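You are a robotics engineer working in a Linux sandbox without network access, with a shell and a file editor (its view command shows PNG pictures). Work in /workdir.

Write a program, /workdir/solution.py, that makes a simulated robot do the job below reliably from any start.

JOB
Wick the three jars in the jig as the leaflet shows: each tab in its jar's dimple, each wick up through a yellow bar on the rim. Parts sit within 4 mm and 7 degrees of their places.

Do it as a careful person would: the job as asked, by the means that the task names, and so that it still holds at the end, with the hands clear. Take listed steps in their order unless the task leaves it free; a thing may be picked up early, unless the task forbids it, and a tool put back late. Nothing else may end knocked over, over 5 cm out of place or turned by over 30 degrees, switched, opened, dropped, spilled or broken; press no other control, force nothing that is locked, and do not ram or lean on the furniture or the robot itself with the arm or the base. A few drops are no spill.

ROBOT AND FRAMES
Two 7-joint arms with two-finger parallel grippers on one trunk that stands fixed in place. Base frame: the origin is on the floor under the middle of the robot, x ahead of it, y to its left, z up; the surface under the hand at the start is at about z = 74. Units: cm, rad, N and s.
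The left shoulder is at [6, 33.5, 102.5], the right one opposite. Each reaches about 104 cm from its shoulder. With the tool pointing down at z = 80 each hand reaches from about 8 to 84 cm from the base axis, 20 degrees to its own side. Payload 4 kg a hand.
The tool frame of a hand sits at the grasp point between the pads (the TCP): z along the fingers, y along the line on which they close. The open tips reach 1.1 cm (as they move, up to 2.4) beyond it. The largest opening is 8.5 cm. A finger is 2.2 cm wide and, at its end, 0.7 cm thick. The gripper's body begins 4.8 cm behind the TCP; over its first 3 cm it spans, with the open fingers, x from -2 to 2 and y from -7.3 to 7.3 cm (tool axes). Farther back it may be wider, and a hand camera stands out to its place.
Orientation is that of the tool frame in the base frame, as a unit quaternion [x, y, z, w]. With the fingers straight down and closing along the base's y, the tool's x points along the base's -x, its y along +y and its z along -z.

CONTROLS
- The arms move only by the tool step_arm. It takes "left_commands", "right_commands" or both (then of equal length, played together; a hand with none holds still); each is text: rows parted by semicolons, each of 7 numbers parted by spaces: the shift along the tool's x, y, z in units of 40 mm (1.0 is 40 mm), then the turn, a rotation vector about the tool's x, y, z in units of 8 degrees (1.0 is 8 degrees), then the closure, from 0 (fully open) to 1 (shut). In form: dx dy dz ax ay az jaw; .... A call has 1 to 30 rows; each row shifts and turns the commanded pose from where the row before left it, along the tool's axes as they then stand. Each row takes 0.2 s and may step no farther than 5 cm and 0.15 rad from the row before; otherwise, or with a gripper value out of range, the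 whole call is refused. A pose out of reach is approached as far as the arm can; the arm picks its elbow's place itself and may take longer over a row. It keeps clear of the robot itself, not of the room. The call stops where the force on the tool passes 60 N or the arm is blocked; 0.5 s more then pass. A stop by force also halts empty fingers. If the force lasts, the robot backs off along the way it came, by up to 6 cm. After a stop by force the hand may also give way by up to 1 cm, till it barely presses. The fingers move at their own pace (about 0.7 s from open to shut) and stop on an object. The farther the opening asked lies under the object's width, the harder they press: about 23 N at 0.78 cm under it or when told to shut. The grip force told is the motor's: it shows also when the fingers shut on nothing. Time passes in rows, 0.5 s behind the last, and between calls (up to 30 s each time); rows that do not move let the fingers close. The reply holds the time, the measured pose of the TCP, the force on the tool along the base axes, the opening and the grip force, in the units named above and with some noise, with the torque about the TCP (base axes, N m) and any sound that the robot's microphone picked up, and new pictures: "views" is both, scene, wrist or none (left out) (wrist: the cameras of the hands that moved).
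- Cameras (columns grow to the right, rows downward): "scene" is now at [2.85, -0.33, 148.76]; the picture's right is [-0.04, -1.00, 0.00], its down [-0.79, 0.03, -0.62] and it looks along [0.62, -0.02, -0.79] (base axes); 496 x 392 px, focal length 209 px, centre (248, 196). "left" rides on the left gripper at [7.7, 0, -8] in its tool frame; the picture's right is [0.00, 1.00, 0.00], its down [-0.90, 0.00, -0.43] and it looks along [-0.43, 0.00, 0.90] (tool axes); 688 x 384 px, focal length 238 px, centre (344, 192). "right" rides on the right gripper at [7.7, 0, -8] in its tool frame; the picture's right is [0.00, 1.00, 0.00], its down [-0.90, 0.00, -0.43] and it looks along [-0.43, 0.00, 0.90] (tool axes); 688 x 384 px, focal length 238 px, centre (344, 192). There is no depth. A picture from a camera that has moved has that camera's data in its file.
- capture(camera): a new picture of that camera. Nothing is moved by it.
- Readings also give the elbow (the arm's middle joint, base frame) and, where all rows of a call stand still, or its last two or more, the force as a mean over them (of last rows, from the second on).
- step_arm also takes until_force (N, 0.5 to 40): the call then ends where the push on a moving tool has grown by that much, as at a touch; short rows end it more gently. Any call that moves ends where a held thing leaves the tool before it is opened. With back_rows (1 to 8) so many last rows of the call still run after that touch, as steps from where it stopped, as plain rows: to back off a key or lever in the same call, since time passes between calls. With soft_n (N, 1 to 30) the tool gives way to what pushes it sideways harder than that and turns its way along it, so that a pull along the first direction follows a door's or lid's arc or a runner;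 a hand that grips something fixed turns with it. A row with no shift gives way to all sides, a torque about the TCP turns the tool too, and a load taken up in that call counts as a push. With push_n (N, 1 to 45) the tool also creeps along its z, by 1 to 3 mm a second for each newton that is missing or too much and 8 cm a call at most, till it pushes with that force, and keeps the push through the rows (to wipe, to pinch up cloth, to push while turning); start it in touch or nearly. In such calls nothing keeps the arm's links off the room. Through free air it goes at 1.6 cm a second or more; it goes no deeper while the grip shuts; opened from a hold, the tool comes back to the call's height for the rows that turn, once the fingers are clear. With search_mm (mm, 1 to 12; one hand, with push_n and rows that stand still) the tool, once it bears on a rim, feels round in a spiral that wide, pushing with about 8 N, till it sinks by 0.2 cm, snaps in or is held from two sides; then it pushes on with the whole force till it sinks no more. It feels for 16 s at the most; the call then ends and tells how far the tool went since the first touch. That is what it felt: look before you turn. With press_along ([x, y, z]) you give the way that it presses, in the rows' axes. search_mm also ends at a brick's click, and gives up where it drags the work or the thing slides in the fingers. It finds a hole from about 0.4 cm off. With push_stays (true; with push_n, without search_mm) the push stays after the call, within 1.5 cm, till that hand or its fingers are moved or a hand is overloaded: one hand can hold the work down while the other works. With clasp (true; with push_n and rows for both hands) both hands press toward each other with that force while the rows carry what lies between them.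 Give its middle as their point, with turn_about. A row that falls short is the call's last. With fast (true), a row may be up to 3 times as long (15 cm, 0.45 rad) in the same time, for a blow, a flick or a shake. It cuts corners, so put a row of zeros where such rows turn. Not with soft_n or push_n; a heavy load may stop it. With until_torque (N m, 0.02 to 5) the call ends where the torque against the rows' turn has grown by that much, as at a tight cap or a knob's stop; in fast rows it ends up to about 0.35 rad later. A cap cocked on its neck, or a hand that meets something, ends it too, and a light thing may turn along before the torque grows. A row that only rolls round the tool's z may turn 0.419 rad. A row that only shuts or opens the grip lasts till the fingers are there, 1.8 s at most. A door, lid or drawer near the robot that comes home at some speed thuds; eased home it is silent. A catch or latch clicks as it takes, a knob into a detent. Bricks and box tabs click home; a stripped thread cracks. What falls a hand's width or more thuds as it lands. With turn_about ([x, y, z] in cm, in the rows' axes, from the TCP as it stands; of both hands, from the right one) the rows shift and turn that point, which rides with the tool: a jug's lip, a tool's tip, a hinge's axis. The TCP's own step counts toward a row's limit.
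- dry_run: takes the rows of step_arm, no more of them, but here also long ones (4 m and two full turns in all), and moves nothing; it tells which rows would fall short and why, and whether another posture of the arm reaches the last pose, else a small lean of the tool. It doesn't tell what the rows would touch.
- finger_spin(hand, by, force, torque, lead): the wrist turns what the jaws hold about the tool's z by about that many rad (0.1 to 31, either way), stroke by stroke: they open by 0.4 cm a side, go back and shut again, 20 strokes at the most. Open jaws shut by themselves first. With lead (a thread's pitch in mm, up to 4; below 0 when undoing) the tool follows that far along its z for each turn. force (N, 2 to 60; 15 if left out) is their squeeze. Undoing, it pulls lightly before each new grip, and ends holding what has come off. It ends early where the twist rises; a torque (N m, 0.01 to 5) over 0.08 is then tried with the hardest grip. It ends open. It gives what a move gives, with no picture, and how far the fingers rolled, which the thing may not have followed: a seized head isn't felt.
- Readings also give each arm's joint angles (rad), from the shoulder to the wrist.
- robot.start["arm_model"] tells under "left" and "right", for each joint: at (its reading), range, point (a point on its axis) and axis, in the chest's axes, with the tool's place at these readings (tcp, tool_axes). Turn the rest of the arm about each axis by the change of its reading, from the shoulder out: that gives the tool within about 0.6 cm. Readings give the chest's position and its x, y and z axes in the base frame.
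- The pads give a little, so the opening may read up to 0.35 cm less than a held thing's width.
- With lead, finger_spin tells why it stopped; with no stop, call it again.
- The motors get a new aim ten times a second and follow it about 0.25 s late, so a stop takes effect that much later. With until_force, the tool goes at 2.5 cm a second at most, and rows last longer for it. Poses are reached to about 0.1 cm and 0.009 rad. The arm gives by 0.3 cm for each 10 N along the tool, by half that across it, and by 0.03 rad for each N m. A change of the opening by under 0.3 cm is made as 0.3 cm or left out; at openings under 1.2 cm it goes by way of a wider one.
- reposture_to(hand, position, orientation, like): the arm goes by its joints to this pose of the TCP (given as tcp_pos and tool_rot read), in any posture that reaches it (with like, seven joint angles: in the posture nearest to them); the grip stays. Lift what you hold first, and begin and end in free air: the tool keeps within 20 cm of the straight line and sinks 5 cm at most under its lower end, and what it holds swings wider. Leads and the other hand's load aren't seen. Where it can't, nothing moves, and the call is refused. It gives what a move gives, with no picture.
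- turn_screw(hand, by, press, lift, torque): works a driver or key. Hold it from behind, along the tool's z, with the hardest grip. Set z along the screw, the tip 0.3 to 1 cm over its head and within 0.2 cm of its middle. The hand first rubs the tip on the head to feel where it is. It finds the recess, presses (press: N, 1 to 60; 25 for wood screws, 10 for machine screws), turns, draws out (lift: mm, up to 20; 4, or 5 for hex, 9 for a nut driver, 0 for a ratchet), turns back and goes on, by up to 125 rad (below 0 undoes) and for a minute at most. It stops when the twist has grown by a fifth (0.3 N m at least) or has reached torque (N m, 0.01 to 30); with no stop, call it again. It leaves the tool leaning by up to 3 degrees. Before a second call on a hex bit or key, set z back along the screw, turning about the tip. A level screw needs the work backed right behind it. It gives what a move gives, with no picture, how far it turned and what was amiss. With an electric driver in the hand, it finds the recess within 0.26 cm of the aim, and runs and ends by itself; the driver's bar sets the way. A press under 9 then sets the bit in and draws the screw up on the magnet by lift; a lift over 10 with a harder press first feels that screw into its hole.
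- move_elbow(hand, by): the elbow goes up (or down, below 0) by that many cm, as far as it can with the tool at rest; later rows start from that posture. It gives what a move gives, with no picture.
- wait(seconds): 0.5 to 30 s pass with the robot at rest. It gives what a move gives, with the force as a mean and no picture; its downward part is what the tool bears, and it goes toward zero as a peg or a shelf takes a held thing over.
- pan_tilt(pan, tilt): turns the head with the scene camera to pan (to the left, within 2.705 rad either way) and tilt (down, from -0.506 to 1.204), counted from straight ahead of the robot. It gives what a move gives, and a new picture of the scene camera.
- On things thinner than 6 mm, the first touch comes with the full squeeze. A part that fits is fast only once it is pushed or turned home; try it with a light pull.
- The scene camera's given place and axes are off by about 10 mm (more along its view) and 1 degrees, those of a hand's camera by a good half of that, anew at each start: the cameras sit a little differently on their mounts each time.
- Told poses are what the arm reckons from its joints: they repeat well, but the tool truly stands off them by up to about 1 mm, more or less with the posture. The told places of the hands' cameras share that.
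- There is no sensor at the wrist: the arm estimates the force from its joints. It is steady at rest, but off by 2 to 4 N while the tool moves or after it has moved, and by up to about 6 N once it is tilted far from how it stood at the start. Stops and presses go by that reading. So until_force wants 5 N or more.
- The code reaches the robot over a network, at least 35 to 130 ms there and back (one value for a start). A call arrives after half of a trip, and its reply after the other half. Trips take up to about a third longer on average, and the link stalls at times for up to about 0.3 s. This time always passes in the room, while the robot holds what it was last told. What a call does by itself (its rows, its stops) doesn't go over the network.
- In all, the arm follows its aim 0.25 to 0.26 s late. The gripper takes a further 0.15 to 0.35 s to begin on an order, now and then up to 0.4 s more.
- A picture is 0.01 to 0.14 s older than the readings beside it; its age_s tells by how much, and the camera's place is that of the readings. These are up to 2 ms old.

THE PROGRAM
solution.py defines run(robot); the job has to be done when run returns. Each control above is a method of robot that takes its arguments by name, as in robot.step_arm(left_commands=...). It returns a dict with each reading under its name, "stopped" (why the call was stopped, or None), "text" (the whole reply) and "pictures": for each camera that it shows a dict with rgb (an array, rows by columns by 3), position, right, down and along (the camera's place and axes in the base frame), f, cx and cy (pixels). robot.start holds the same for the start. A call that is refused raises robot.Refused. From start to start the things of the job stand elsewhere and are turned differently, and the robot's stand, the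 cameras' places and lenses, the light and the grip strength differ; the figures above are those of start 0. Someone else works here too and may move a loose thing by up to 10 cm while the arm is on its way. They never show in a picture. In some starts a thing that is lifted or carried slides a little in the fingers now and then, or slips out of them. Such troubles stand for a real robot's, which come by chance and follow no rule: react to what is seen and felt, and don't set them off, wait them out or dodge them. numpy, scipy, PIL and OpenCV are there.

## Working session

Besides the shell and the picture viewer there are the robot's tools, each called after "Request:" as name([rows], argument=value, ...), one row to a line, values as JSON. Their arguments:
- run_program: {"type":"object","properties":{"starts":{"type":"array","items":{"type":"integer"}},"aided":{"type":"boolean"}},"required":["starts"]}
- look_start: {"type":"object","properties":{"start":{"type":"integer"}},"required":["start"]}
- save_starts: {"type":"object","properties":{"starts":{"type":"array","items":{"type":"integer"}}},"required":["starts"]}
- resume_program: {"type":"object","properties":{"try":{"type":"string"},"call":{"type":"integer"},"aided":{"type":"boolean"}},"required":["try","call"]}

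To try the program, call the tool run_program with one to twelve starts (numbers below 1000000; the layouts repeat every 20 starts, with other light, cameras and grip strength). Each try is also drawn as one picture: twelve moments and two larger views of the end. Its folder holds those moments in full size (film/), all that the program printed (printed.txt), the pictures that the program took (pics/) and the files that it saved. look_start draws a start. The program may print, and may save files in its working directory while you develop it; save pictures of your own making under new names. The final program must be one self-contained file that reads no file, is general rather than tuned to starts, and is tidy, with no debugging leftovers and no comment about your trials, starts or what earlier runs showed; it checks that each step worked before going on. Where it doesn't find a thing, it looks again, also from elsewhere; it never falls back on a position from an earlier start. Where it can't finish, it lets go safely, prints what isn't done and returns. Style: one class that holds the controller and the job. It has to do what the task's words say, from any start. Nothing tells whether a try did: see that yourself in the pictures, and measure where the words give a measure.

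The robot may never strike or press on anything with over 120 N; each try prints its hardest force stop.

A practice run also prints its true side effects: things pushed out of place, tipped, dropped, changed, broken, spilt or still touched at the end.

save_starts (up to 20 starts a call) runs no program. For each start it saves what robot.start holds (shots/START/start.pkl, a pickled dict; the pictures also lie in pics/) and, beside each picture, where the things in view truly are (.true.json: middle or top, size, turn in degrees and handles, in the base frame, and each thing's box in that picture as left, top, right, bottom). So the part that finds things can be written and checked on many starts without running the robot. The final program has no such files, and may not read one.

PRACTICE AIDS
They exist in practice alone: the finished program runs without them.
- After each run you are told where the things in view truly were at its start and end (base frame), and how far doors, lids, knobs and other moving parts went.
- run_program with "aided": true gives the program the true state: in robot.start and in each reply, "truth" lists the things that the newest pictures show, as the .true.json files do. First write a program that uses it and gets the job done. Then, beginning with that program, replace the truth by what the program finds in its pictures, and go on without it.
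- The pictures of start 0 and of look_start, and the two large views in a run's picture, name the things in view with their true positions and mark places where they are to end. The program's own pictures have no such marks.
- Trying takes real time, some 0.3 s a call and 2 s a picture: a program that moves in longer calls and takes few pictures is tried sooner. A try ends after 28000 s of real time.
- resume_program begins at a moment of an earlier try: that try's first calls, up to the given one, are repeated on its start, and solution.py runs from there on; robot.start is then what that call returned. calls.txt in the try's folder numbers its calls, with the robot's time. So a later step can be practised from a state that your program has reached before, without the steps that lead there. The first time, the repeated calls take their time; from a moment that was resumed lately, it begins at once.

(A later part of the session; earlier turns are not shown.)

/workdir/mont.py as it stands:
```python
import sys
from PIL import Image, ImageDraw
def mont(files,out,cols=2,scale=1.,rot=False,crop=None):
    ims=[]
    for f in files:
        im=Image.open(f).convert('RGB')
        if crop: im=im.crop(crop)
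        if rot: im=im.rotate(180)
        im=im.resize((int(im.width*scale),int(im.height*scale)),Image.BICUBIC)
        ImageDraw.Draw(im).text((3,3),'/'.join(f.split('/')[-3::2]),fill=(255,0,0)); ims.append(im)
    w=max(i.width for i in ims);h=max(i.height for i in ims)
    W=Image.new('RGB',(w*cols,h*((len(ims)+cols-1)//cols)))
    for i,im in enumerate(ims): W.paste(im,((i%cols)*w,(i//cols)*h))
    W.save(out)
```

View /workdir/m1.png

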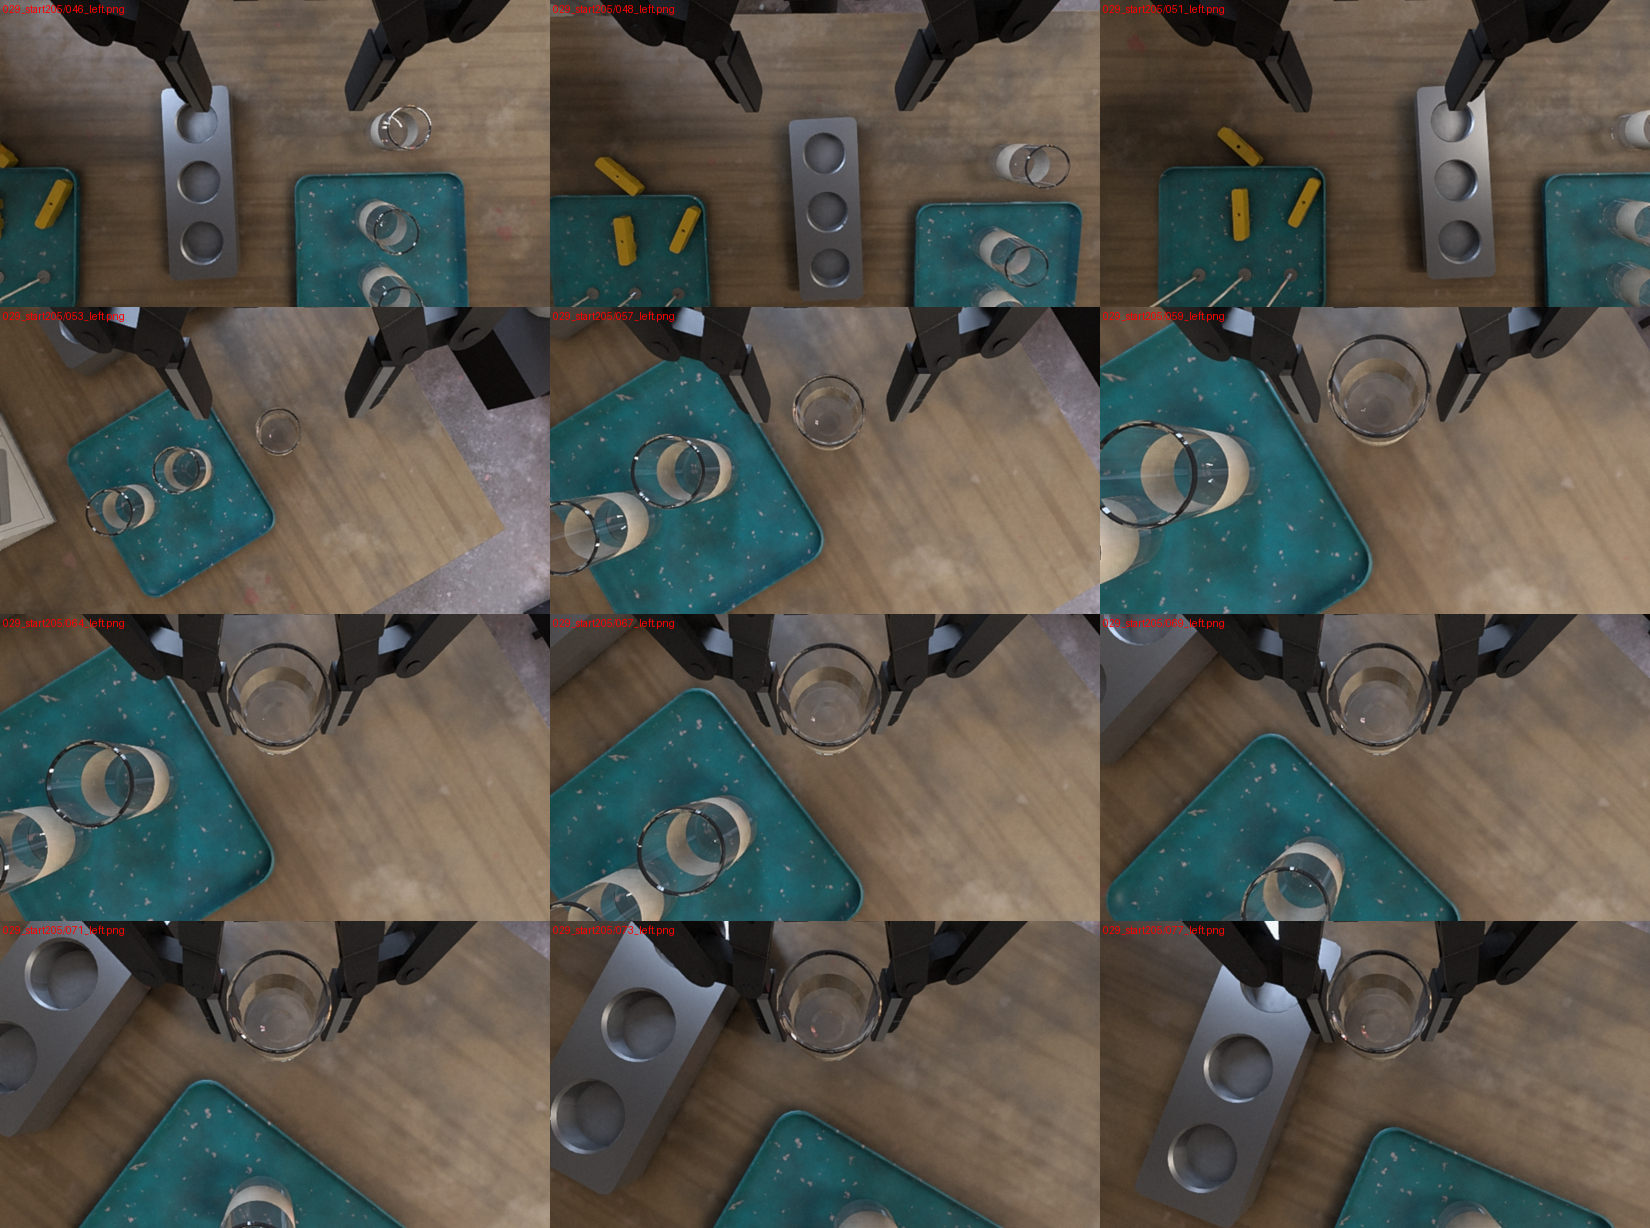

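```bash
cd /workdir; python3 -c "
from mont import mont
R='runs/029_start205/pics/'
mont([R+'%03d_left.png'%n for n in (84,86,94,97,110,114,120,122,124,126,128,136,139,141,144,147,151,153,162,165)],'m1.png',cols=4,scale=0.6,rot=True)
mont([R+'%03d_left.png'%n for n in (167,169,173,177,179,181,183,187,191,193,195,198,201,203,207,209,212,214,216,219)],'m2.png',cols=4,scale=0.6,rot=True)
"
```

```text
(no output)
```

View /workdir/m1.png

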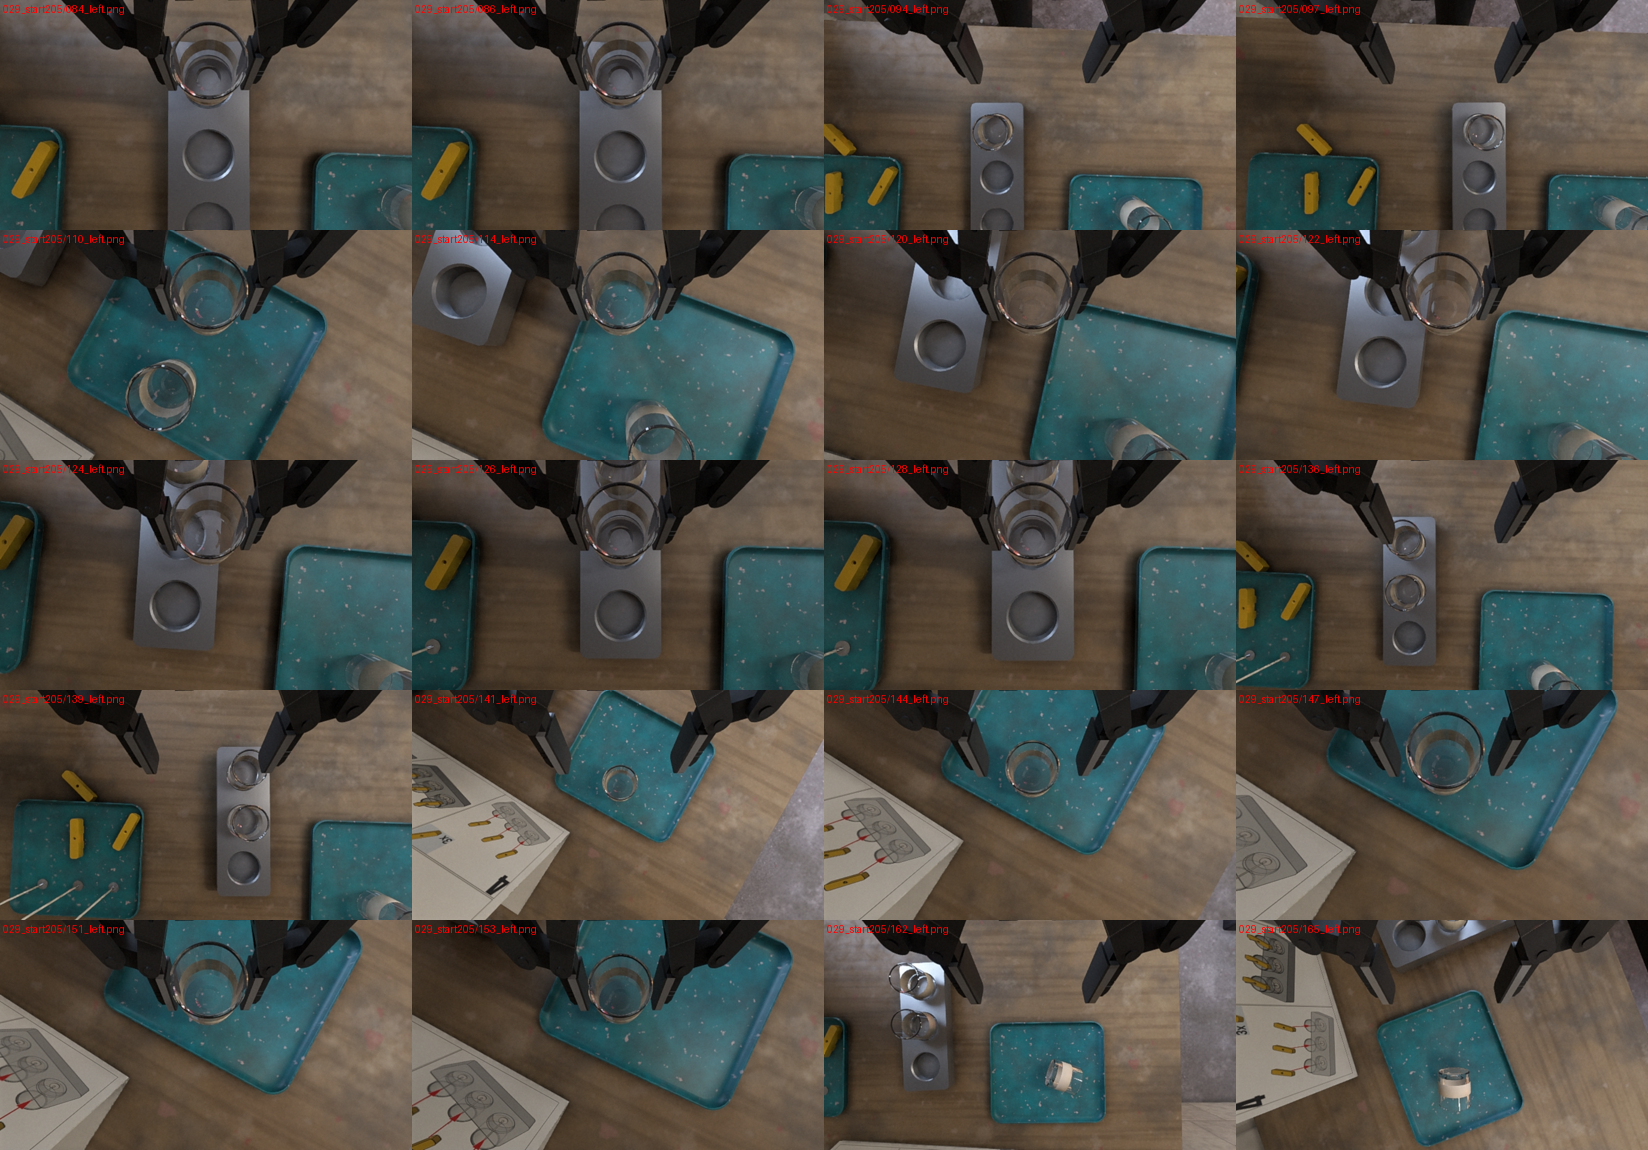

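View /workdir/m2.png

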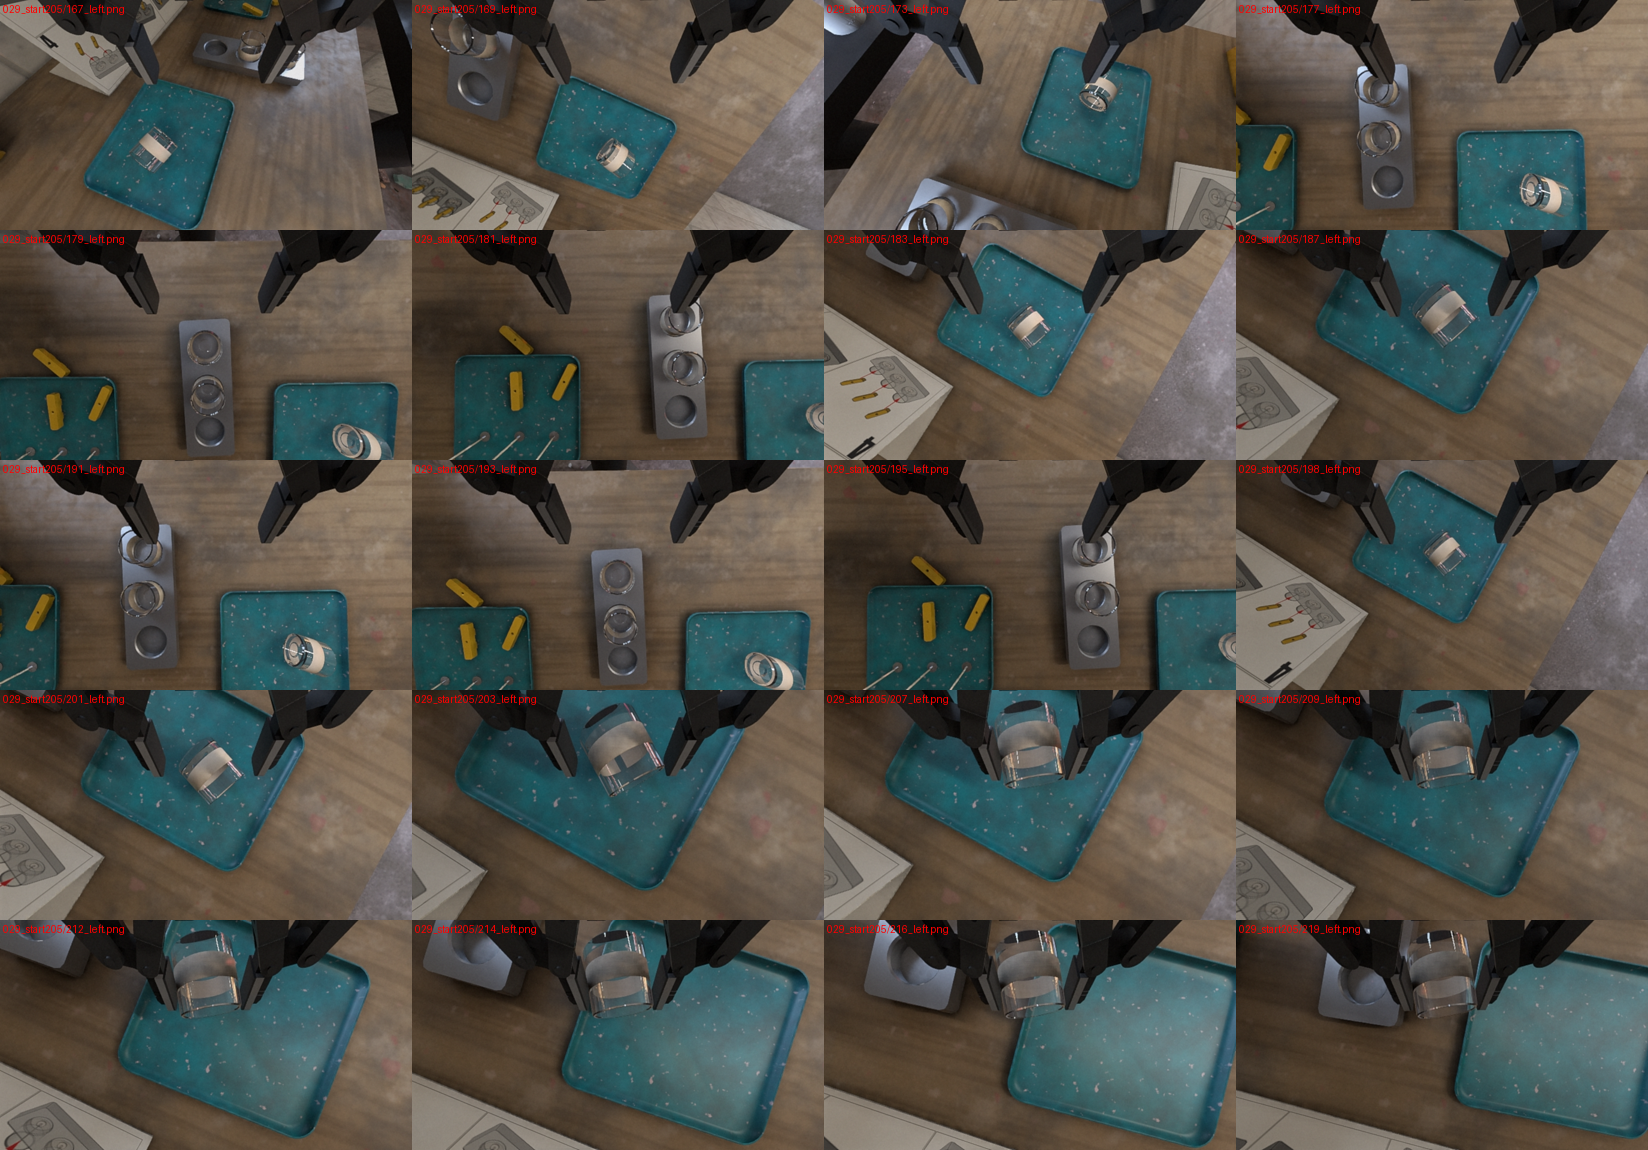

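```bash
cd /workdir; python3 -c "
from mont import mont
R='runs/029_start205/pics/'
mont([R+'%03d_left.png'%n for n in (147,151,153,221,223,225,227,241,243,247,249,251,254,256,259,261)],'m1.png',cols=4,scale=0.6,rot=True)
"; sed -n 118,136p runs/029_start205/calls.txt | awk '{printf "%s:%s:%s ", $1,$2,substr($4,1,4)}'; cat src/b2_find.py
```

```text
118:197.4:step 119:198.5:step 120:199.5:step 121:201.9:step 122:202.8:step 123:203.6:step 124:205.5:step 125:206.9:step 126:207.8:step 127:209.0:step 128:210.0:step 129:211.0:step 130:212.5:step 131:213.5:step 132:214.7:step 133:215.8:step 134:216.6:step 135:219.3:repo 136:220.3:step 

# ---------------------------------------------------------------------- shapes in pictures


def circle(radius, height, count, centre=0.0):
    """Points and tangents of a level circle in a part's own frame."""
    angles = (np.arange(count) + 0.5) * 2 * np.pi / count
    return np.stack([radius * level(angles) + [centre, 0.0, height], level(angles + np.pi / 2)])


def line(start, end, count):
    points = np.linspace(start, end, count)
    return np.stack([points, np.broadcast_to(unit(points[-1] - points[0]), points.shape)])


def edge(view, before, at, after):
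    step = np.linalg.norm(pick(view.colour, before) - pick(view.colour, after), axis=-1)
    return step / (step + 0.2)


def stripe(view, before, at, after):
    before, at, after = (pick(view.colour, pixels) for pixels in (before, at, after))
    step = np.linalg.norm(at - (before + after) / 2, axis=-1)
    return step / (step + 0.12)


def even_stripe(view, before, at, after):
    """A stripe with much the same colour on both sides."""
    before, at, after = (pick(view.colour, pixels) for pixels in (before, at, after))
    step = np.linalg.norm(at - (before + after) / 2, axis=-1) - 0.4 * np.linalg.norm(before - after, axis=-1)
    return step / (np.abs(step) + 0.12)


def dark_stripe(view, before, at, after):
    before, at, after = (pick(view.light, pixels) for pixels in (before, at, after))
    step = np.maximum(np.minimum(before, after) - at, 0)
    return step / (step + 0.15)


def trace(views, contours, at, axes):
    """How well a part's contours show, from 0 to 1, for a batch of its poses.

    A contour is a curve, the measure to take across it, and how far to either side to look.
    """
    total, count = 0.0, 0.0
    for curve, measure, width in contours:
        points, tangents = curve[:, None] @ np.swapaxes(axes, -1, -2)
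        points = points + at[:, None]
        for view in views:
            pixels = project(view, points)
            way = (project(view, points + 0.2 * tangents) - pixels) / 0.2
            scale = view.f / np.maximum((points - view.place) @ view.axes[:, 2], 1.0)
            length = np.linalg.norm(way, axis=-1) + 1e-6
            side = way[..., ::-1] * [1, -1] * (np.hypot(width * scale, 1.3) / length)[..., None]
            weight = pick(view.free, pixels, cv2.INTER_NEAREST) * np.minimum(2.5 * length / scale, 1) ** 2
            total = total + (weight * measure(view, pixels - side, pixels, pixels + side)).sum(1)
            count = count + weight.sum(1)
    return total / np.maximum(count, 0.33 * len(views) * sum(c[0].shape[1] for c in contours))


def rim_contours(count=64):
    rim = JAR_HEIGHT - 0.05
    return [(circle(JAR_RADIUS - 0.16, rim, count), stripe, 0.2),
            (circle(JAR_RADIUS + 0.04, rim, count * 2 // 3), edge, 0.0)]


def dark_rim_contours(count=64):
    return [(circle(JAR_RADIUS - 0.13, JAR_HEIGHT - 0.05, count), dark_stripe, 0.22)]


def jar_contours(count=40):
    """Foot, label and rim, which show however a jar lies."""
    return [(circle(JAR_RADIUS, z, count), edge, 0.0) for z in (0.05, *JAR_LABEL, JAR_HEIGHT)]


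def tab_contours(count=32):
    return [(circle(TAB_RADIUS, 0.1, count), edge, 0.0)]


def stick_contours(count=28, low=1.0):
    return [(line(low * UP, (WICK_LENGTH - 0.3) * UP, count), even_stripe, 0.25)]


def wick_contours(count=40):
    return tab_contours(count // 2) + stick_contours(count)


def pocket_contours(slots, count=40):
    return [(circle(POCKET_MOUTH, JIG_HEIGHT, count, slot * POCKET_PITCH), edge, 0.0) for slot in slots]


def jig_contours(empty):
    """The jig's upper outline and the mouths of its empty pockets."""
    (long, wide), top = JIG_HALF, JIG_HEIGHT
    sides = [line((1 - long, s * wide, top), (long - 1, s * wide, top), 36) for s in (-1, 1)]
    sides += [line((s * long, 1 - wide, top), (s * long, wide - 1, top), 24) for s in (-1, 1)]
    return [(np.concatenate(sides, 1), edge, 0.0)] + pocket_contours(empty)


def climb(score, start, step, halvings=5):
    """The nearest summit of a score that takes batches of parameters, and its height."""
    best, step = np.array(start, float), np.array(step, float)
    moves = np.stack(np.meshgrid(*[[0, -1, 1]] * len(best), indexing="ij"), -1).reshape(-1, len(best))
    for _ in range(halvings + 1):
        for _ in range(4):
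            values = score(best + moves * step)
            best = best + moves[values.argmax()] * step
            if values.argmax() == 0:
                break
        step = step / 2
    return best, values.max()


def fit_contours(views, contours, at, axes, spread):
    """Fit contours near a pose; `spread` is how far it may shift and turn, by base axis."""
    spread = np.array(spread, float)
    free = np.flatnonzero(spread)
    pivot = np.concatenate([curve[0] for curve, _, _ in contours]).mean(0)
    lever = max(np.linalg.norm(curve[0] - pivot, axis=1).max() for curve, _, _ in contours)

    def poses(values):
        change = np.zeros((len(values), 6))
        change[:, free] = values
        turned = turn(change[:, 3:]) @ axes
        return at + axes @ pivot + change[:, :3] - turned @ pivot, turned

    def score(values):
        return trace(views, contours, *poses(values)) - 0.04 * ((values / spread[free]) ** 2).sum(1)

    starts = np.zeros((13 * 13, len(free)))
    starts[:, :2] = grid((0, 0), 6, 1, 0.0).reshape(-1, 3)[:, :2] * spread[:2] / 4
    best, _ = climb(score, starts[score(starts).argmax()], np.repeat([0.12, 0.15 / lever], 3)[free], 3)
    at, axes = poses(best[None])
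    return at[0], axes[0], trace(views, contours, at, axes)[0]


def sweep(views, contours, points):
    """How well the contours of an upright part show at each point of a lattice."""
    flat = points.reshape(-1, 3)
    return np.concatenate([trace(views, contours, flat[i:i + 2000], np.eye(3))
                           for i in range(0, len(flat), 2000)]).reshape(points.shape[:-1])


def summits(values, apart, count):
    """Indices of the highest local maxima of a map, the best first."""
    found = np.argwhere(values == ndimage.maximum_filter(values, 2 * apart + 1))
    return [tuple(i) for i in found[np.argsort(-values[tuple(found.T)])][:count]]


def bar_blocks():
    """The corners of the bar's body and of its two feet."""
    arc = 0.4 * level(np.array([0, 45, 90]) * DEG)[:, :2] + BAR_HALF - 0.4
    body = [(a * x, b * y, z) for x, y in arc for a in (-1, 1) for b in (-1, 1)
            for z in (BAR_FEET, BAR_HEIGHT)]
    feet = [[(side * x, y, z) for x in (0.8, 2.25) for y in (-0.55, 0.55) for z in (0.0, 1.0)]
            for side in (-1, 1)]
    return [np.array(block) for block in (body, *feet)]


BAR_BLOCKS = bar_blocks()


def bar_hulls(view, at, axes):
    """Corners and outward normals of the polygons that make up a bar's silhouette."""
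    hulls = [cv2.convexHull(project(view, at + block @ axes.T).astype(np.float32))[:, 0]
             for block in BAR_BLOCKS]
    return [(hull, unit(np.roll(hull, -1, 0) - hull)[:, ::-1] * [1, -1]) for hull in hulls]


def beyond(hulls, pixels):
    """How far these pixels lie outside all of the polygons."""
    return np.min([(pixels @ normals.T - (hull * normals).sum(1)).max(1) for hull, normals in hulls], 0)


def yellow_borders(view, at, axes, reach):
    """Where the yellow ends near the visible silhouette of a bar at this pose, and how clearly."""
    hulls, scale = bar_hulls(view, at, axes), view.f / np.linalg.norm(at - view.place)
    pixels, outward = [], []
    for hull, normals in hulls:
        ring = np.concatenate([hull, hull[:1]])
        ends = np.concatenate([[0], np.cumsum(np.linalg.norm(np.diff(ring, axis=0), axis=1))])
        marks = np.arange(0, ends[-1], 0.2 * scale)
        pixels.append(np.stack([np.interp(marks, ends, column) for column in ring.T], 1))
        outward.append(normals[np.searchsorted(ends, marks, "right") - 1])
    pixels, outward = np.concatenate(pixels), np.concatenate(outward)
    keep = (beyond(hulls, pixels) > -0.1) & (pick(view.free, pixels, cv2.INTER_NEAREST) > 0)
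    if not keep.any():
        return np.zeros((0, 2)), np.zeros(0)
    offsets = np.arange(-reach * scale - 2, reach * scale + 2.1, 0.5)
    probes = pixels[keep, None] + offsets[:, None] * outward[keep, None]
    profile = pick(view.bright_yellow, probes)
    step = profile[:, :-6] - profile[:, 6:]
    clarity = step / (np.abs(step) + 0.1) * np.clip(profile[:, :-6] / 0.15, 0, 1)
    best = (clarity + 0.1 * step - 0.1 * np.abs(offsets[3:-3]) / (reach * scale)).argmax(1)
    rows = np.arange(len(best))
    return probes[rows, best + 3], np.maximum(clarity[rows, best], 0)


def fit_bar(views, at, axes, spread):
    """Fit a bar to its yellow borders; `spread` is how far it may shift and turn, by base axis."""
    spread, centre, change = np.array(spread, float), at + axes[:, 2], np.zeros(6)

    def pose(change):
        turned = turn(change[3:] * spread[3:]) @ axes
        return centre + change[:3] * spread[:3] - turned[:, 2], turned

    def misses(change):
        return np.concatenate([beyond(bar_hulls(view, *pose(change)), pixels)
                               / (0.8 + 0.04 * view.f / np.linalg.norm(centre - view.place))
                               for view, (pixels, _) in zip(views, borders)])

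    for reach, scales in ((0.8, (5.0, 3.0, 2.0)), (0.4, (2.0, 1.0)), (0.25, (1.0, 1.0))):
        borders = [yellow_borders(view, *pose(change), reach) for view in views]
        clarity = np.concatenate([clarity for _, clarity in borders])
        if len(clarity) < 25:
            return at, axes, 0.0
        change = settle(lambda change: misses(change) * clarity, change, scales)
    return (*pose(change), np.mean(np.minimum(clarity / 0.7, 1) * np.exp(-misses(change) ** 2 / 2)))
```

View /workdir/m1.png

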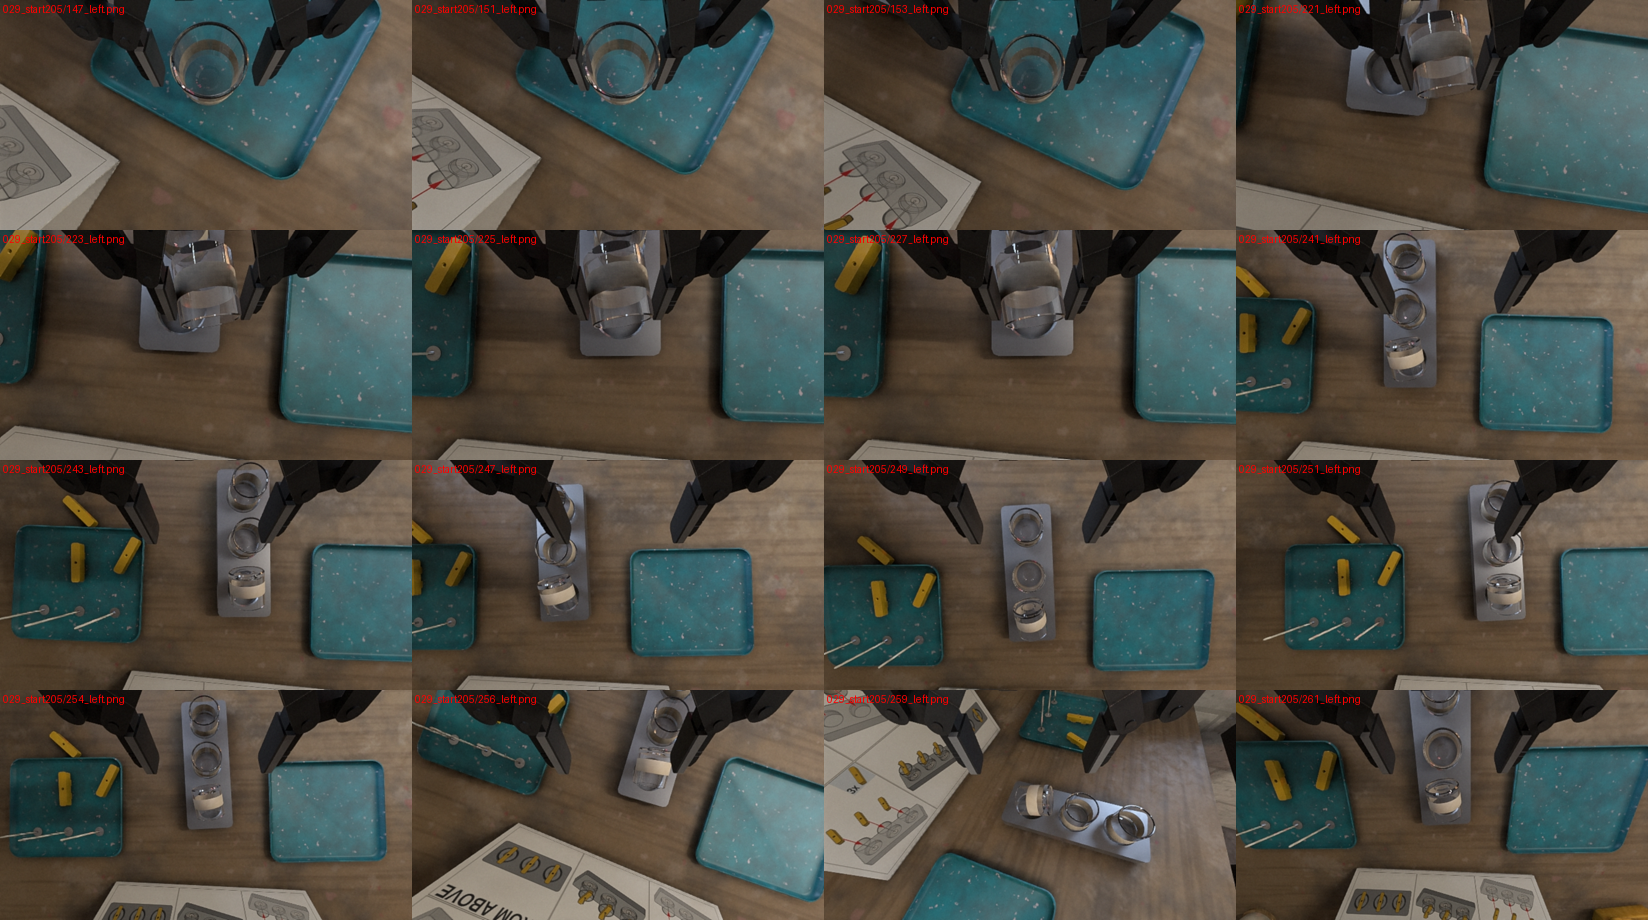

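```bash
cd /workdir; cat runs/029_start205/pics/162_left.json; echo; cat w.py; sed -n 1,140p src/b1_views.py
```

```text
{"position": [60.95, 27.27, 105.86], "right": [0.0052, -1.0, 0.0055], "down": [-1.0, -0.0051, 0.0075], "along": [-0.0075, -0.0055, -1.0], "f": 238.2, "cx": 344.0, "cy": 192.0, "age_s": 0.042}
from v import *
_c={}
def L(run):
    if run not in _c:
        log,mount,wood=pickle.load(open(f'runs/{run}/log2.pkl','rb')); files={c:pics(run,c) for c in('left','right','scene')}; out=[]
        for r in log:
            for c in r['pics']:
                if files[c]: out.append((r['n'],c,files[c].pop(0),r))
        _c[run]=out,mount,wood
    return _c[run]
def W(run,a,b=None,tag=''):
    out,mount,wood=L(run); V=[]
    for n,c,f,r in out:
        if a<=n<=(b or a) and c!='scene' and tag in r['tag']:
            p=load(f); p['file']=f; v=tint(mk((r['tag'],c,p,r),mount[c]),wood[c]); v.n=n; v.reading=r; V.append(v)
    return V
def tr(v,name): return [(np.round(t['centre'],2).tolist(),t.get('turn')) for t in v.truth if name in t['name']]
def crop(v,pt,r=70,size=420,draw=None):
    c=project(v,np.array(pt,float)); k=size/(2*r)
    M=np.array([[k,0,size/2-k*c[0]],[0,k,size/2-k*c[1]]]); im=cv2.warpAffine(v.rgb,M,(size,size),flags=cv2.INTER_CUBIC)
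    for pts,col in draw or []:
        for p in project(v,np.array(pts,float).reshape(-1,3)): cv2.circle(im,tuple(int(x) for x in np.round((p-c)*k+size/2)),1,col,-1)
    cv2.putText(im,f'{v.n}',(4,16),0,.5,(255,0,0),1); return im


# ---------------------------------------------------------------------- pictures


def blur(image, sigma):
    return cv2.GaussianBlur(image, (0, 0), sigma)


def place_camera(view, mount):
    """Put a view's camera where it is told to be, corrected by the mount's shift and turn."""
    place, axes = view.told
    view.place, view.axes = place + axes @ mount[:3], axes @ turn(mount[3:])
    return view


def project(view, points):
    seen = (points - view.place) @ view.axes
    return view.f * seen[..., :2] / np.maximum(seen[..., 2:], 0.5) + view.centre


def rays(view, pixels):
    flat = (pixels - view.centre) / view.f
    return unit(np.concatenate([flat, np.ones_like(flat[..., :1])], -1) @ view.axes.T)


def pick(image, pixels, how=cv2.INTER_LINEAR):
    """The image's values at these pixels; zero outside."""
    flat = pixels.reshape(-1, 2).astype(np.float32)
    padded = np.concatenate([flat, np.zeros((-len(flat) % 512, 2), np.float32)])
    values = cv2.remap(image, padded.reshape(-1, 512, 2), None, how)
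    return values.reshape(len(padded), -1)[:len(flat)].reshape(pixels.shape[:-1] + image.shape[2:])


def in_sight(view, points):
    return pick(view.free, project(view, points), cv2.INTER_NEAREST) > 0


def grid(centre, half, step, height):
    """A level lattice of points; its first index runs along x."""
    half = np.broadcast_to(half, 2)
    x, y = (centre[i] + step * np.arange(-int(half[i] / step), int(half[i] / step) + 1)
            for i in range(2))
    return np.stack(np.broadcast_arrays(x[:, None], y[None], height), -1)


def peak_offset(before, at, after):
    return (before - after) / (2 * np.minimum(before - 2 * at + after, -1e-9))


def hide_hand(view, margin):
    """Mark the pixels that the hand's own fingers and body leave free."""
    view.free = np.zeros(view.rgb.shape[:2], np.uint8)
    view.free[4:-4, 4:-4] = 1
    if view.tool is None:
        return view
    place, axes = view.tool
    tip, half = tip_reach(view.gap), view.gap / 2
    knuckle = 4.6 + 0.32 * view.gap
    pad = [(tip, 1.1, half, half + 0.7), (tip - 1.1, 1.1, half, half + 1.35),
           (tip - 3.8, 1.1, half, half + 1.4)]
    link = [(tip - 3.7, 1.9, half, half + 1.2), (-6.6, 1.9, 0.8, 2.2)]
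    outer = [(tip - 3.5, 1.4, half + 0.7, half + 2.0), (-6.0, 1.7, 2.0, knuckle + 0.7),
             (-7.5, 1.7, 1.0, knuckle + 0.7)]
    palm = [(-6.2, 3.6, 0.0, 1.2), (-8.0, 3.8, 0.0, 3.8)]
    for piece in (pad, link, outer, palm):
        for side in (-1, 1):
            corners = np.array([(x, side * y, z) for z, wide, *ys in piece
                                for x in (-wide, wide) for y in ys])
            hull = cv2.convexHull(np.round(project(view, place + corners @ axes.T)).astype(np.int32))
            cv2.fillPoly(view.free, [hull], 0)
            cv2.polylines(view.free, [hull], True, 0, 2 * margin)
    return view


def tint(view, wood):
    """Colour channels in which the table's wood reads zero."""
    red, green, blue = np.moveaxis(view.log - wood.astype(np.float32), 2, 0)
    view.teal, view.yellow = green - red, (red + green) / 2 - blue
    view.colour = np.dstack([view.light, 1.5 * view.teal, 1.5 * view.yellow])
    view.bright_yellow = np.log((np.exp((red + green) / 2) + 50) / (np.exp(blue) + 50))
    return view


def wood_colour(views, table):
    """The table's colour in these views, apart from its brightness."""
    points = grid((55.0, 0.0), (22.0, 45.0), 1.0, table)
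    colours = np.concatenate([pick(view.log, project(view, points))[in_sight(view, points)]
                              for view in views])
    colours -= colours.mean(1, keepdims=True)
    return np.median(colours[colours[:, 0] - colours[:, 1] > -0.15], 0)


def make_view(picture, mount, tool=None, gap=None):
    """A picture with its camera and, for a hand's camera, that hand's pose and opening."""
    told = (np.array(picture["position"], float),
            np.array([picture["right"], picture["down"], picture["along"]], float).T)
    view = Record(told=told, f=float(picture["f"]), rgb=np.asarray(picture["rgb"]), tool=tool, gap=gap,
                  centre=np.array([picture["cx"], picture["cy"]]) - 0.5)
    view.log = np.log(blur(view.rgb.astype(np.float32), 0.6) + 12)
    view.light = view.log.mean(2)
    return hide_hand(place_camera(view, mount), 4)


def match_specks(views, centre, height, reach):
    """Pixels (speck, view, 2) at which specks of the work surface appear, and which were seen."""
    step, patch = 0.09, 12
    reach = int(reach / step)
    points = grid(centre, 26.0, step, height)
    plans, usable = [], []
    for view in views:
        plan = blur(pick(view.light, project(view, points), cv2.INTER_CUBIC), 1.0)
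        plans.append(plan - blur(plan, 6.0))
        usable.append(cv2.erode(in_sight(view, points).astype(np.uint8),
                                np.ones((3 * patch, 3 * patch)), borderValue=0))
    inside = np.zeros_like(usable[0])
    inside[reach + patch:-reach - patch, reach + patch:-reach - patch] = 1
    pixels, seen = [], []
    for first in (0, 1):
        corners = cv2.goodFeaturesToTrack(plans[first], 200, 0.005, 12, blockSize=9,
                                          mask=usable[first] * inside)
        for j, i in corners[:, 0].astype(int):
            template = plans[first][i - patch:i + patch + 1, j - patch:j + patch + 1]
            pixels.append(np.zeros((len(views), 2)))
            seen.append(np.zeros(len(views), bool))
            for k, view in enumerate(views):
                wide = patch + reach
                fit = cv2.matchTemplate(plans[k][i - wide:i + wide + 1, j - wide:j + wide + 1],
                                        template, cv2.TM_CCOEFF_NORMED)
                a, b = np.unravel_index(fit.argmax(), fit.shape)
                if (fit[a, b] > 0.8 and 0 < min(a, b) and max(a, b) < 2 * reach
                        and usable[k][i + a - reach, j + b - reach]):
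                    shift = [a - reach + peak_offset(*fit[a - 1:a + 2, b]),
                             b - reach + peak_offset(*fit[a, b - 1:b + 2]), 0]
                    pixels[-1][k], seen[-1][k] = project(view, points[i, j] + step * np.array(shift)), True
    enough = np.sum(seen, 1) >= 3
    return np.array(pixels)[enough], np.array(seen)[enough]


def triangulate(views, pixels, seen):
```

```bash
cd /workdir; cat src/z_log.py; cat ok.py; ls runs | tr '\n' ' '; du -sh runs; df -h . | tail -1
```

```text
# ---- development logging (not part of the final program)
import pickle,time
class Rec:
    def __init__(s,r): s.r=r; s.start=r.start; s.Refused=r.Refused; s.log=[]; s.n=0; s.add(r.start); s.truth=r.start.get('truth')
    def add(s,o):
        if o.get('pictures'):
            s.truth=o.get('truth'); s.log.append(dict({k:v for k,v in o.items() if k not in('pictures','text')},tag='/'.join(STACK[-2:]),n=s.n,pics={c:{k:v for k,v in p.items() if k!='rgb'} for c,p in o['pictures'].items()}))
    def __getattr__(s,n):
        def f(**kw):
            s.n+=1
            try: o=getattr(s.r,n)(**kw)
            except s.Refused as e: say('!REFUSED',n,str(e)[:150]); raise
            s.add(o)
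            if o.get('stopped') and 'as much as was asked' not in o['stopped']: say('!STOP',n,o['stopped'][:80])
            if 'heard' in o['text']: say('!SOUND',o['text'].split('heard')[1][:20].split('\n')[0])
            return o
        return f
STACK=[]; LOG=open('trace.txt','w'); JOB=[]
def fmt(x):
    if isinstance(x,Record):
        if hasattr(x,'kind'): return f'{x.kind}{fmt(x.at)}t{tilt(x.axes)/DEG:.0f}y{bearing(x.axes[:,0])/DEG:.0f}'
        if hasattr(x,'slot'): return f'slot{x.slot}'
        if hasattr(x,'grip'): g=x.grip; b=x.poses[-1][1]; return f'plan(w{g.width} A{bearing(np.cross(UP,g.axes[:,1]))/DEG:.0f} l{np.arctan2(g.axes[2,0],-g.axes[2,2])/DEG:.0f} B{bearing(np.cross(UP,b[:,1]))/DEG:.0f} l{np.arctan2(b[2,0],-b[2,2])/DEG:.0f} to{fmt(x.foot)} c{x.cost:.1f}/{x.total:.1f})'
        return 'R'+(fmt(x.poses[1][0])+fmt(x.poses[2][0]) if hasattr(x,'poses') and len(x.poses)==3 else '')
    if isinstance(x,np.ndarray): return f'<t{tilt(x)/DEG:.1f}y{bearing(x[:,0])/DEG:.1f}>' if x.shape==(3,3) else '['+' '.join(f'{v:.2f}' for v in x)+']' if x.ndim==1 and len(x)<8 else 'A'
    if isinstance(x,(float,np.floating)): return f'{x:.2f}'
    if isinstance(x,tuple): return '('+' '.join(map(fmt,x))+')'
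    if isinstance(x,list): return f'#{len(x)}' if not x or not isinstance(x[0],tuple) or len(x[0])!=3 or not isinstance(x[0][2],float) else ' '.join(map(fmt,sorted(x,key=lambda f:-f[2])[:5]))
    return str(x)
def say(*a):
    j=JOB[0]; t=f"{j.robot.n} t{j.reading['time']:.0f} "+' '*len(STACK)+' '.join(map(str,a)); LOG.write(t+'\n'); LOG.flush()
    if str(a[0])[0]=='!': print(' '.join(t.replace('.00','').replace('right ','').replace('!','').replace('=plan_','').split(' c')[0].split())[:110])
def logged(f,name,enter=False,loud=lambda a,r:False):
    def g(*a,**k):
        b=[x for x in a if not isinstance(x,WickingJob)]
        if enter: say(('!' if name=='put_down' and a[0].holds() else '')+name,*map(fmt,b))
        STACK.append(name)
        try: r=f(*a,**k)
        finally: STACK.pop()
        if not enter or r is not None: say(('!' if loud(b,r) else '')+'='+name,*([] if enter else [fmt(x) for x in b if isinstance(x,(Record,str))]),fmt(r))
        return r
    return g
_note=WickingJob.note
def note(s,kind,at,axes,*a):
    r=_note(s,kind,at,axes,*a)
    if 'search' in STACK and kind in KINDS:
        T=[t for l in s.robot.log[-5:] for t in l.get('truth') or [] if t['name'].endswith(kind)]; t=min(T,key=lambda t:np.linalg.norm(t['centre']-middle(r)),default=None)
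        if t and (abs(t['tilt']-tilt(axes)/DEG)>10 or np.linalg.norm(t['centre']-middle(r))>.5): say('!SEEN',kind,fmt(middle(r)),f't{tilt(axes)/DEG:.0f} true',t['centre'],t['tilt'])
    return r
WickingJob.note=note
for n in 'survey search scan carry fetch lower_into put_down inspect locate_jig tackle glance tour'.split(): setattr(WickingJob,n,logged(getattr(WickingJob,n),n,True,lambda a,r,n=n:r is False and n not in('carry','tackle')))
for n in 'plan_seating plan_righting plan_shifting plan_nudging jar_is_seated wick_is_seated bar_is_seated note take_aim hangs_true travel touch_down'.split(): setattr(WickingJob,n,logged(getattr(WickingJob,n),n,False,(lambda a,r:r is not None and 'plan_shifting' not in STACK) if n in('plan_righting','plan_shifting','plan_nudging') else lambda a,r:r is not None and not r))
def top(f,name):
    g=logged(f,name)
    return lambda *a,**k:(f if STACK and STACK[-1].startswith('find_') else g)(*a,**k)
for n in 'fit_contours fit_bar find_upright find_bars find_fallen_wicks find_fallen_jars find_jig find_border calibrate'.split(): globals()[n]=top(globals()[n],n)
_bring=WickingJob.bring
def bring(s,foot,**k):
    r=_bring(s,foot,**k); say('bring',fmt(np.array(foot)),'->',fmt(s.load.part.at),k.get('until_force',''),r); return r
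WickingJob.bring=bring
_init=WickingJob.__init__
def init(s,r): _init(s,r); JOB[:]=[s]
WickingJob.__init__=init
_run=run
def run(robot):
    robot=Rec(robot)
    try: _run(robot)
    finally: pickle.dump((robot.log,JOB[0].mount,JOB[0].wood),open('log2.pkl','wb'))
# verdict + history of moves of jig/trays from the logged truth
import sys,pickle,glob,numpy as np
for run in sorted(sum((glob.glob(f'runs/{a}') for a in sys.argv[1:]),[])):
    log=pickle.load(open(f'{run}/log2.pkl','rb'))[0]; last={}; ev=[]
    for r in log:
        for t in r.get('truth') or []:
            if t['name'] in('jar jig','jar tray','wick tray'):
                c=np.array([*t['centre'][:2],t['yaw']])
                if t['name'] in last and np.abs(c-last[t['name']][1]).max()>1.01: ev.append(f"{t['name']} {last[t['name']][0]}..{r['n']} by {np.round(c-last[t['name']][1],1)}")
                last[t['name']]=r['n'],c
    x,y,a=last['jar jig'][1]; a=np.radians(a); worst={}
    for s in(-1,0,1):
        p=np.array([x,y])+8.5*s*np.array([np.cos(a),np.sin(a)])
        for name,z in(('candle jar',78.1),('tabbed wick',80.1),('centring bar',81.3)):
            t=next((t for r in log[::-1] for t in r.get('truth') or [] if t['name']==name and np.linalg.norm(t['centre'][:2]-p)<2),None)
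            e=(9,9,99,99) if t is None else (np.linalg.norm(t['centre'][:2]-p),abs(t['centre'][2]-z),t['tilt'],abs((t['yaw']-np.degrees(a))%180-90)*('bar' in name))
            worst[name]=np.maximum(worst.get(name,0),e)
    print(run[5:],*(f"{k.split()[1]} xy{v[0]:.2f} z{v[1]:.1f} t{v[2]:.0f}"+(f" y{v[3]:.0f}" if 'bar' in k else '')+' |' for k,v in worst.items()),'; '.join(ev))
002_start1 003_start0 004_start0 005_start0 006_start0 007_start1 007_start11 007_start2 007_start3 007_start4 007_start9 008_start1 009_start13 009_start17 009_start5 009_start6 009_start7 009_start8 010_start13 010_start17 010_start7 010_start8 011_start10 011_start12 011_start14 011_start15 011_start16 011_start18 011_start19 011_start5 011_start6 011_start8 012_start14 013_start14 014_start100 014_start101 014_start102 014_start103 014_start104 014_start106 015_start100 015_start101 015_start102 015_start103 015_start108 015_start117 016_start5 018_start12 018_start5 019_start105 019_start112 019_start117 019_start15 020_start100 020_start101 020_start107 020_start109 020_start111 020_start117 021_start100 021_start109 021_start110 021_start113 022_start108 022_start111 023_start120 023_start121 023_start122 023_start123 024_start124 024_start125 024_start126 024_start127 024_start128 024_start129 024_start130 024_start131 025_start130 025_start132 025_start133 025_start134 025_start135 025_start136 025_start137 025_start138 025_start139 026_start144 026_start145 026_start152 026_start159 027_start141 027_start145 027_start152 028_start146 028_start155 029_start200 029_start201 029_start202 029_start203 029_start204 029_start205 029_start206 029_start207 029_start208 029_start209 5.6G	runs
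/dev/vda        252G  7.1G   75G   9% /
```

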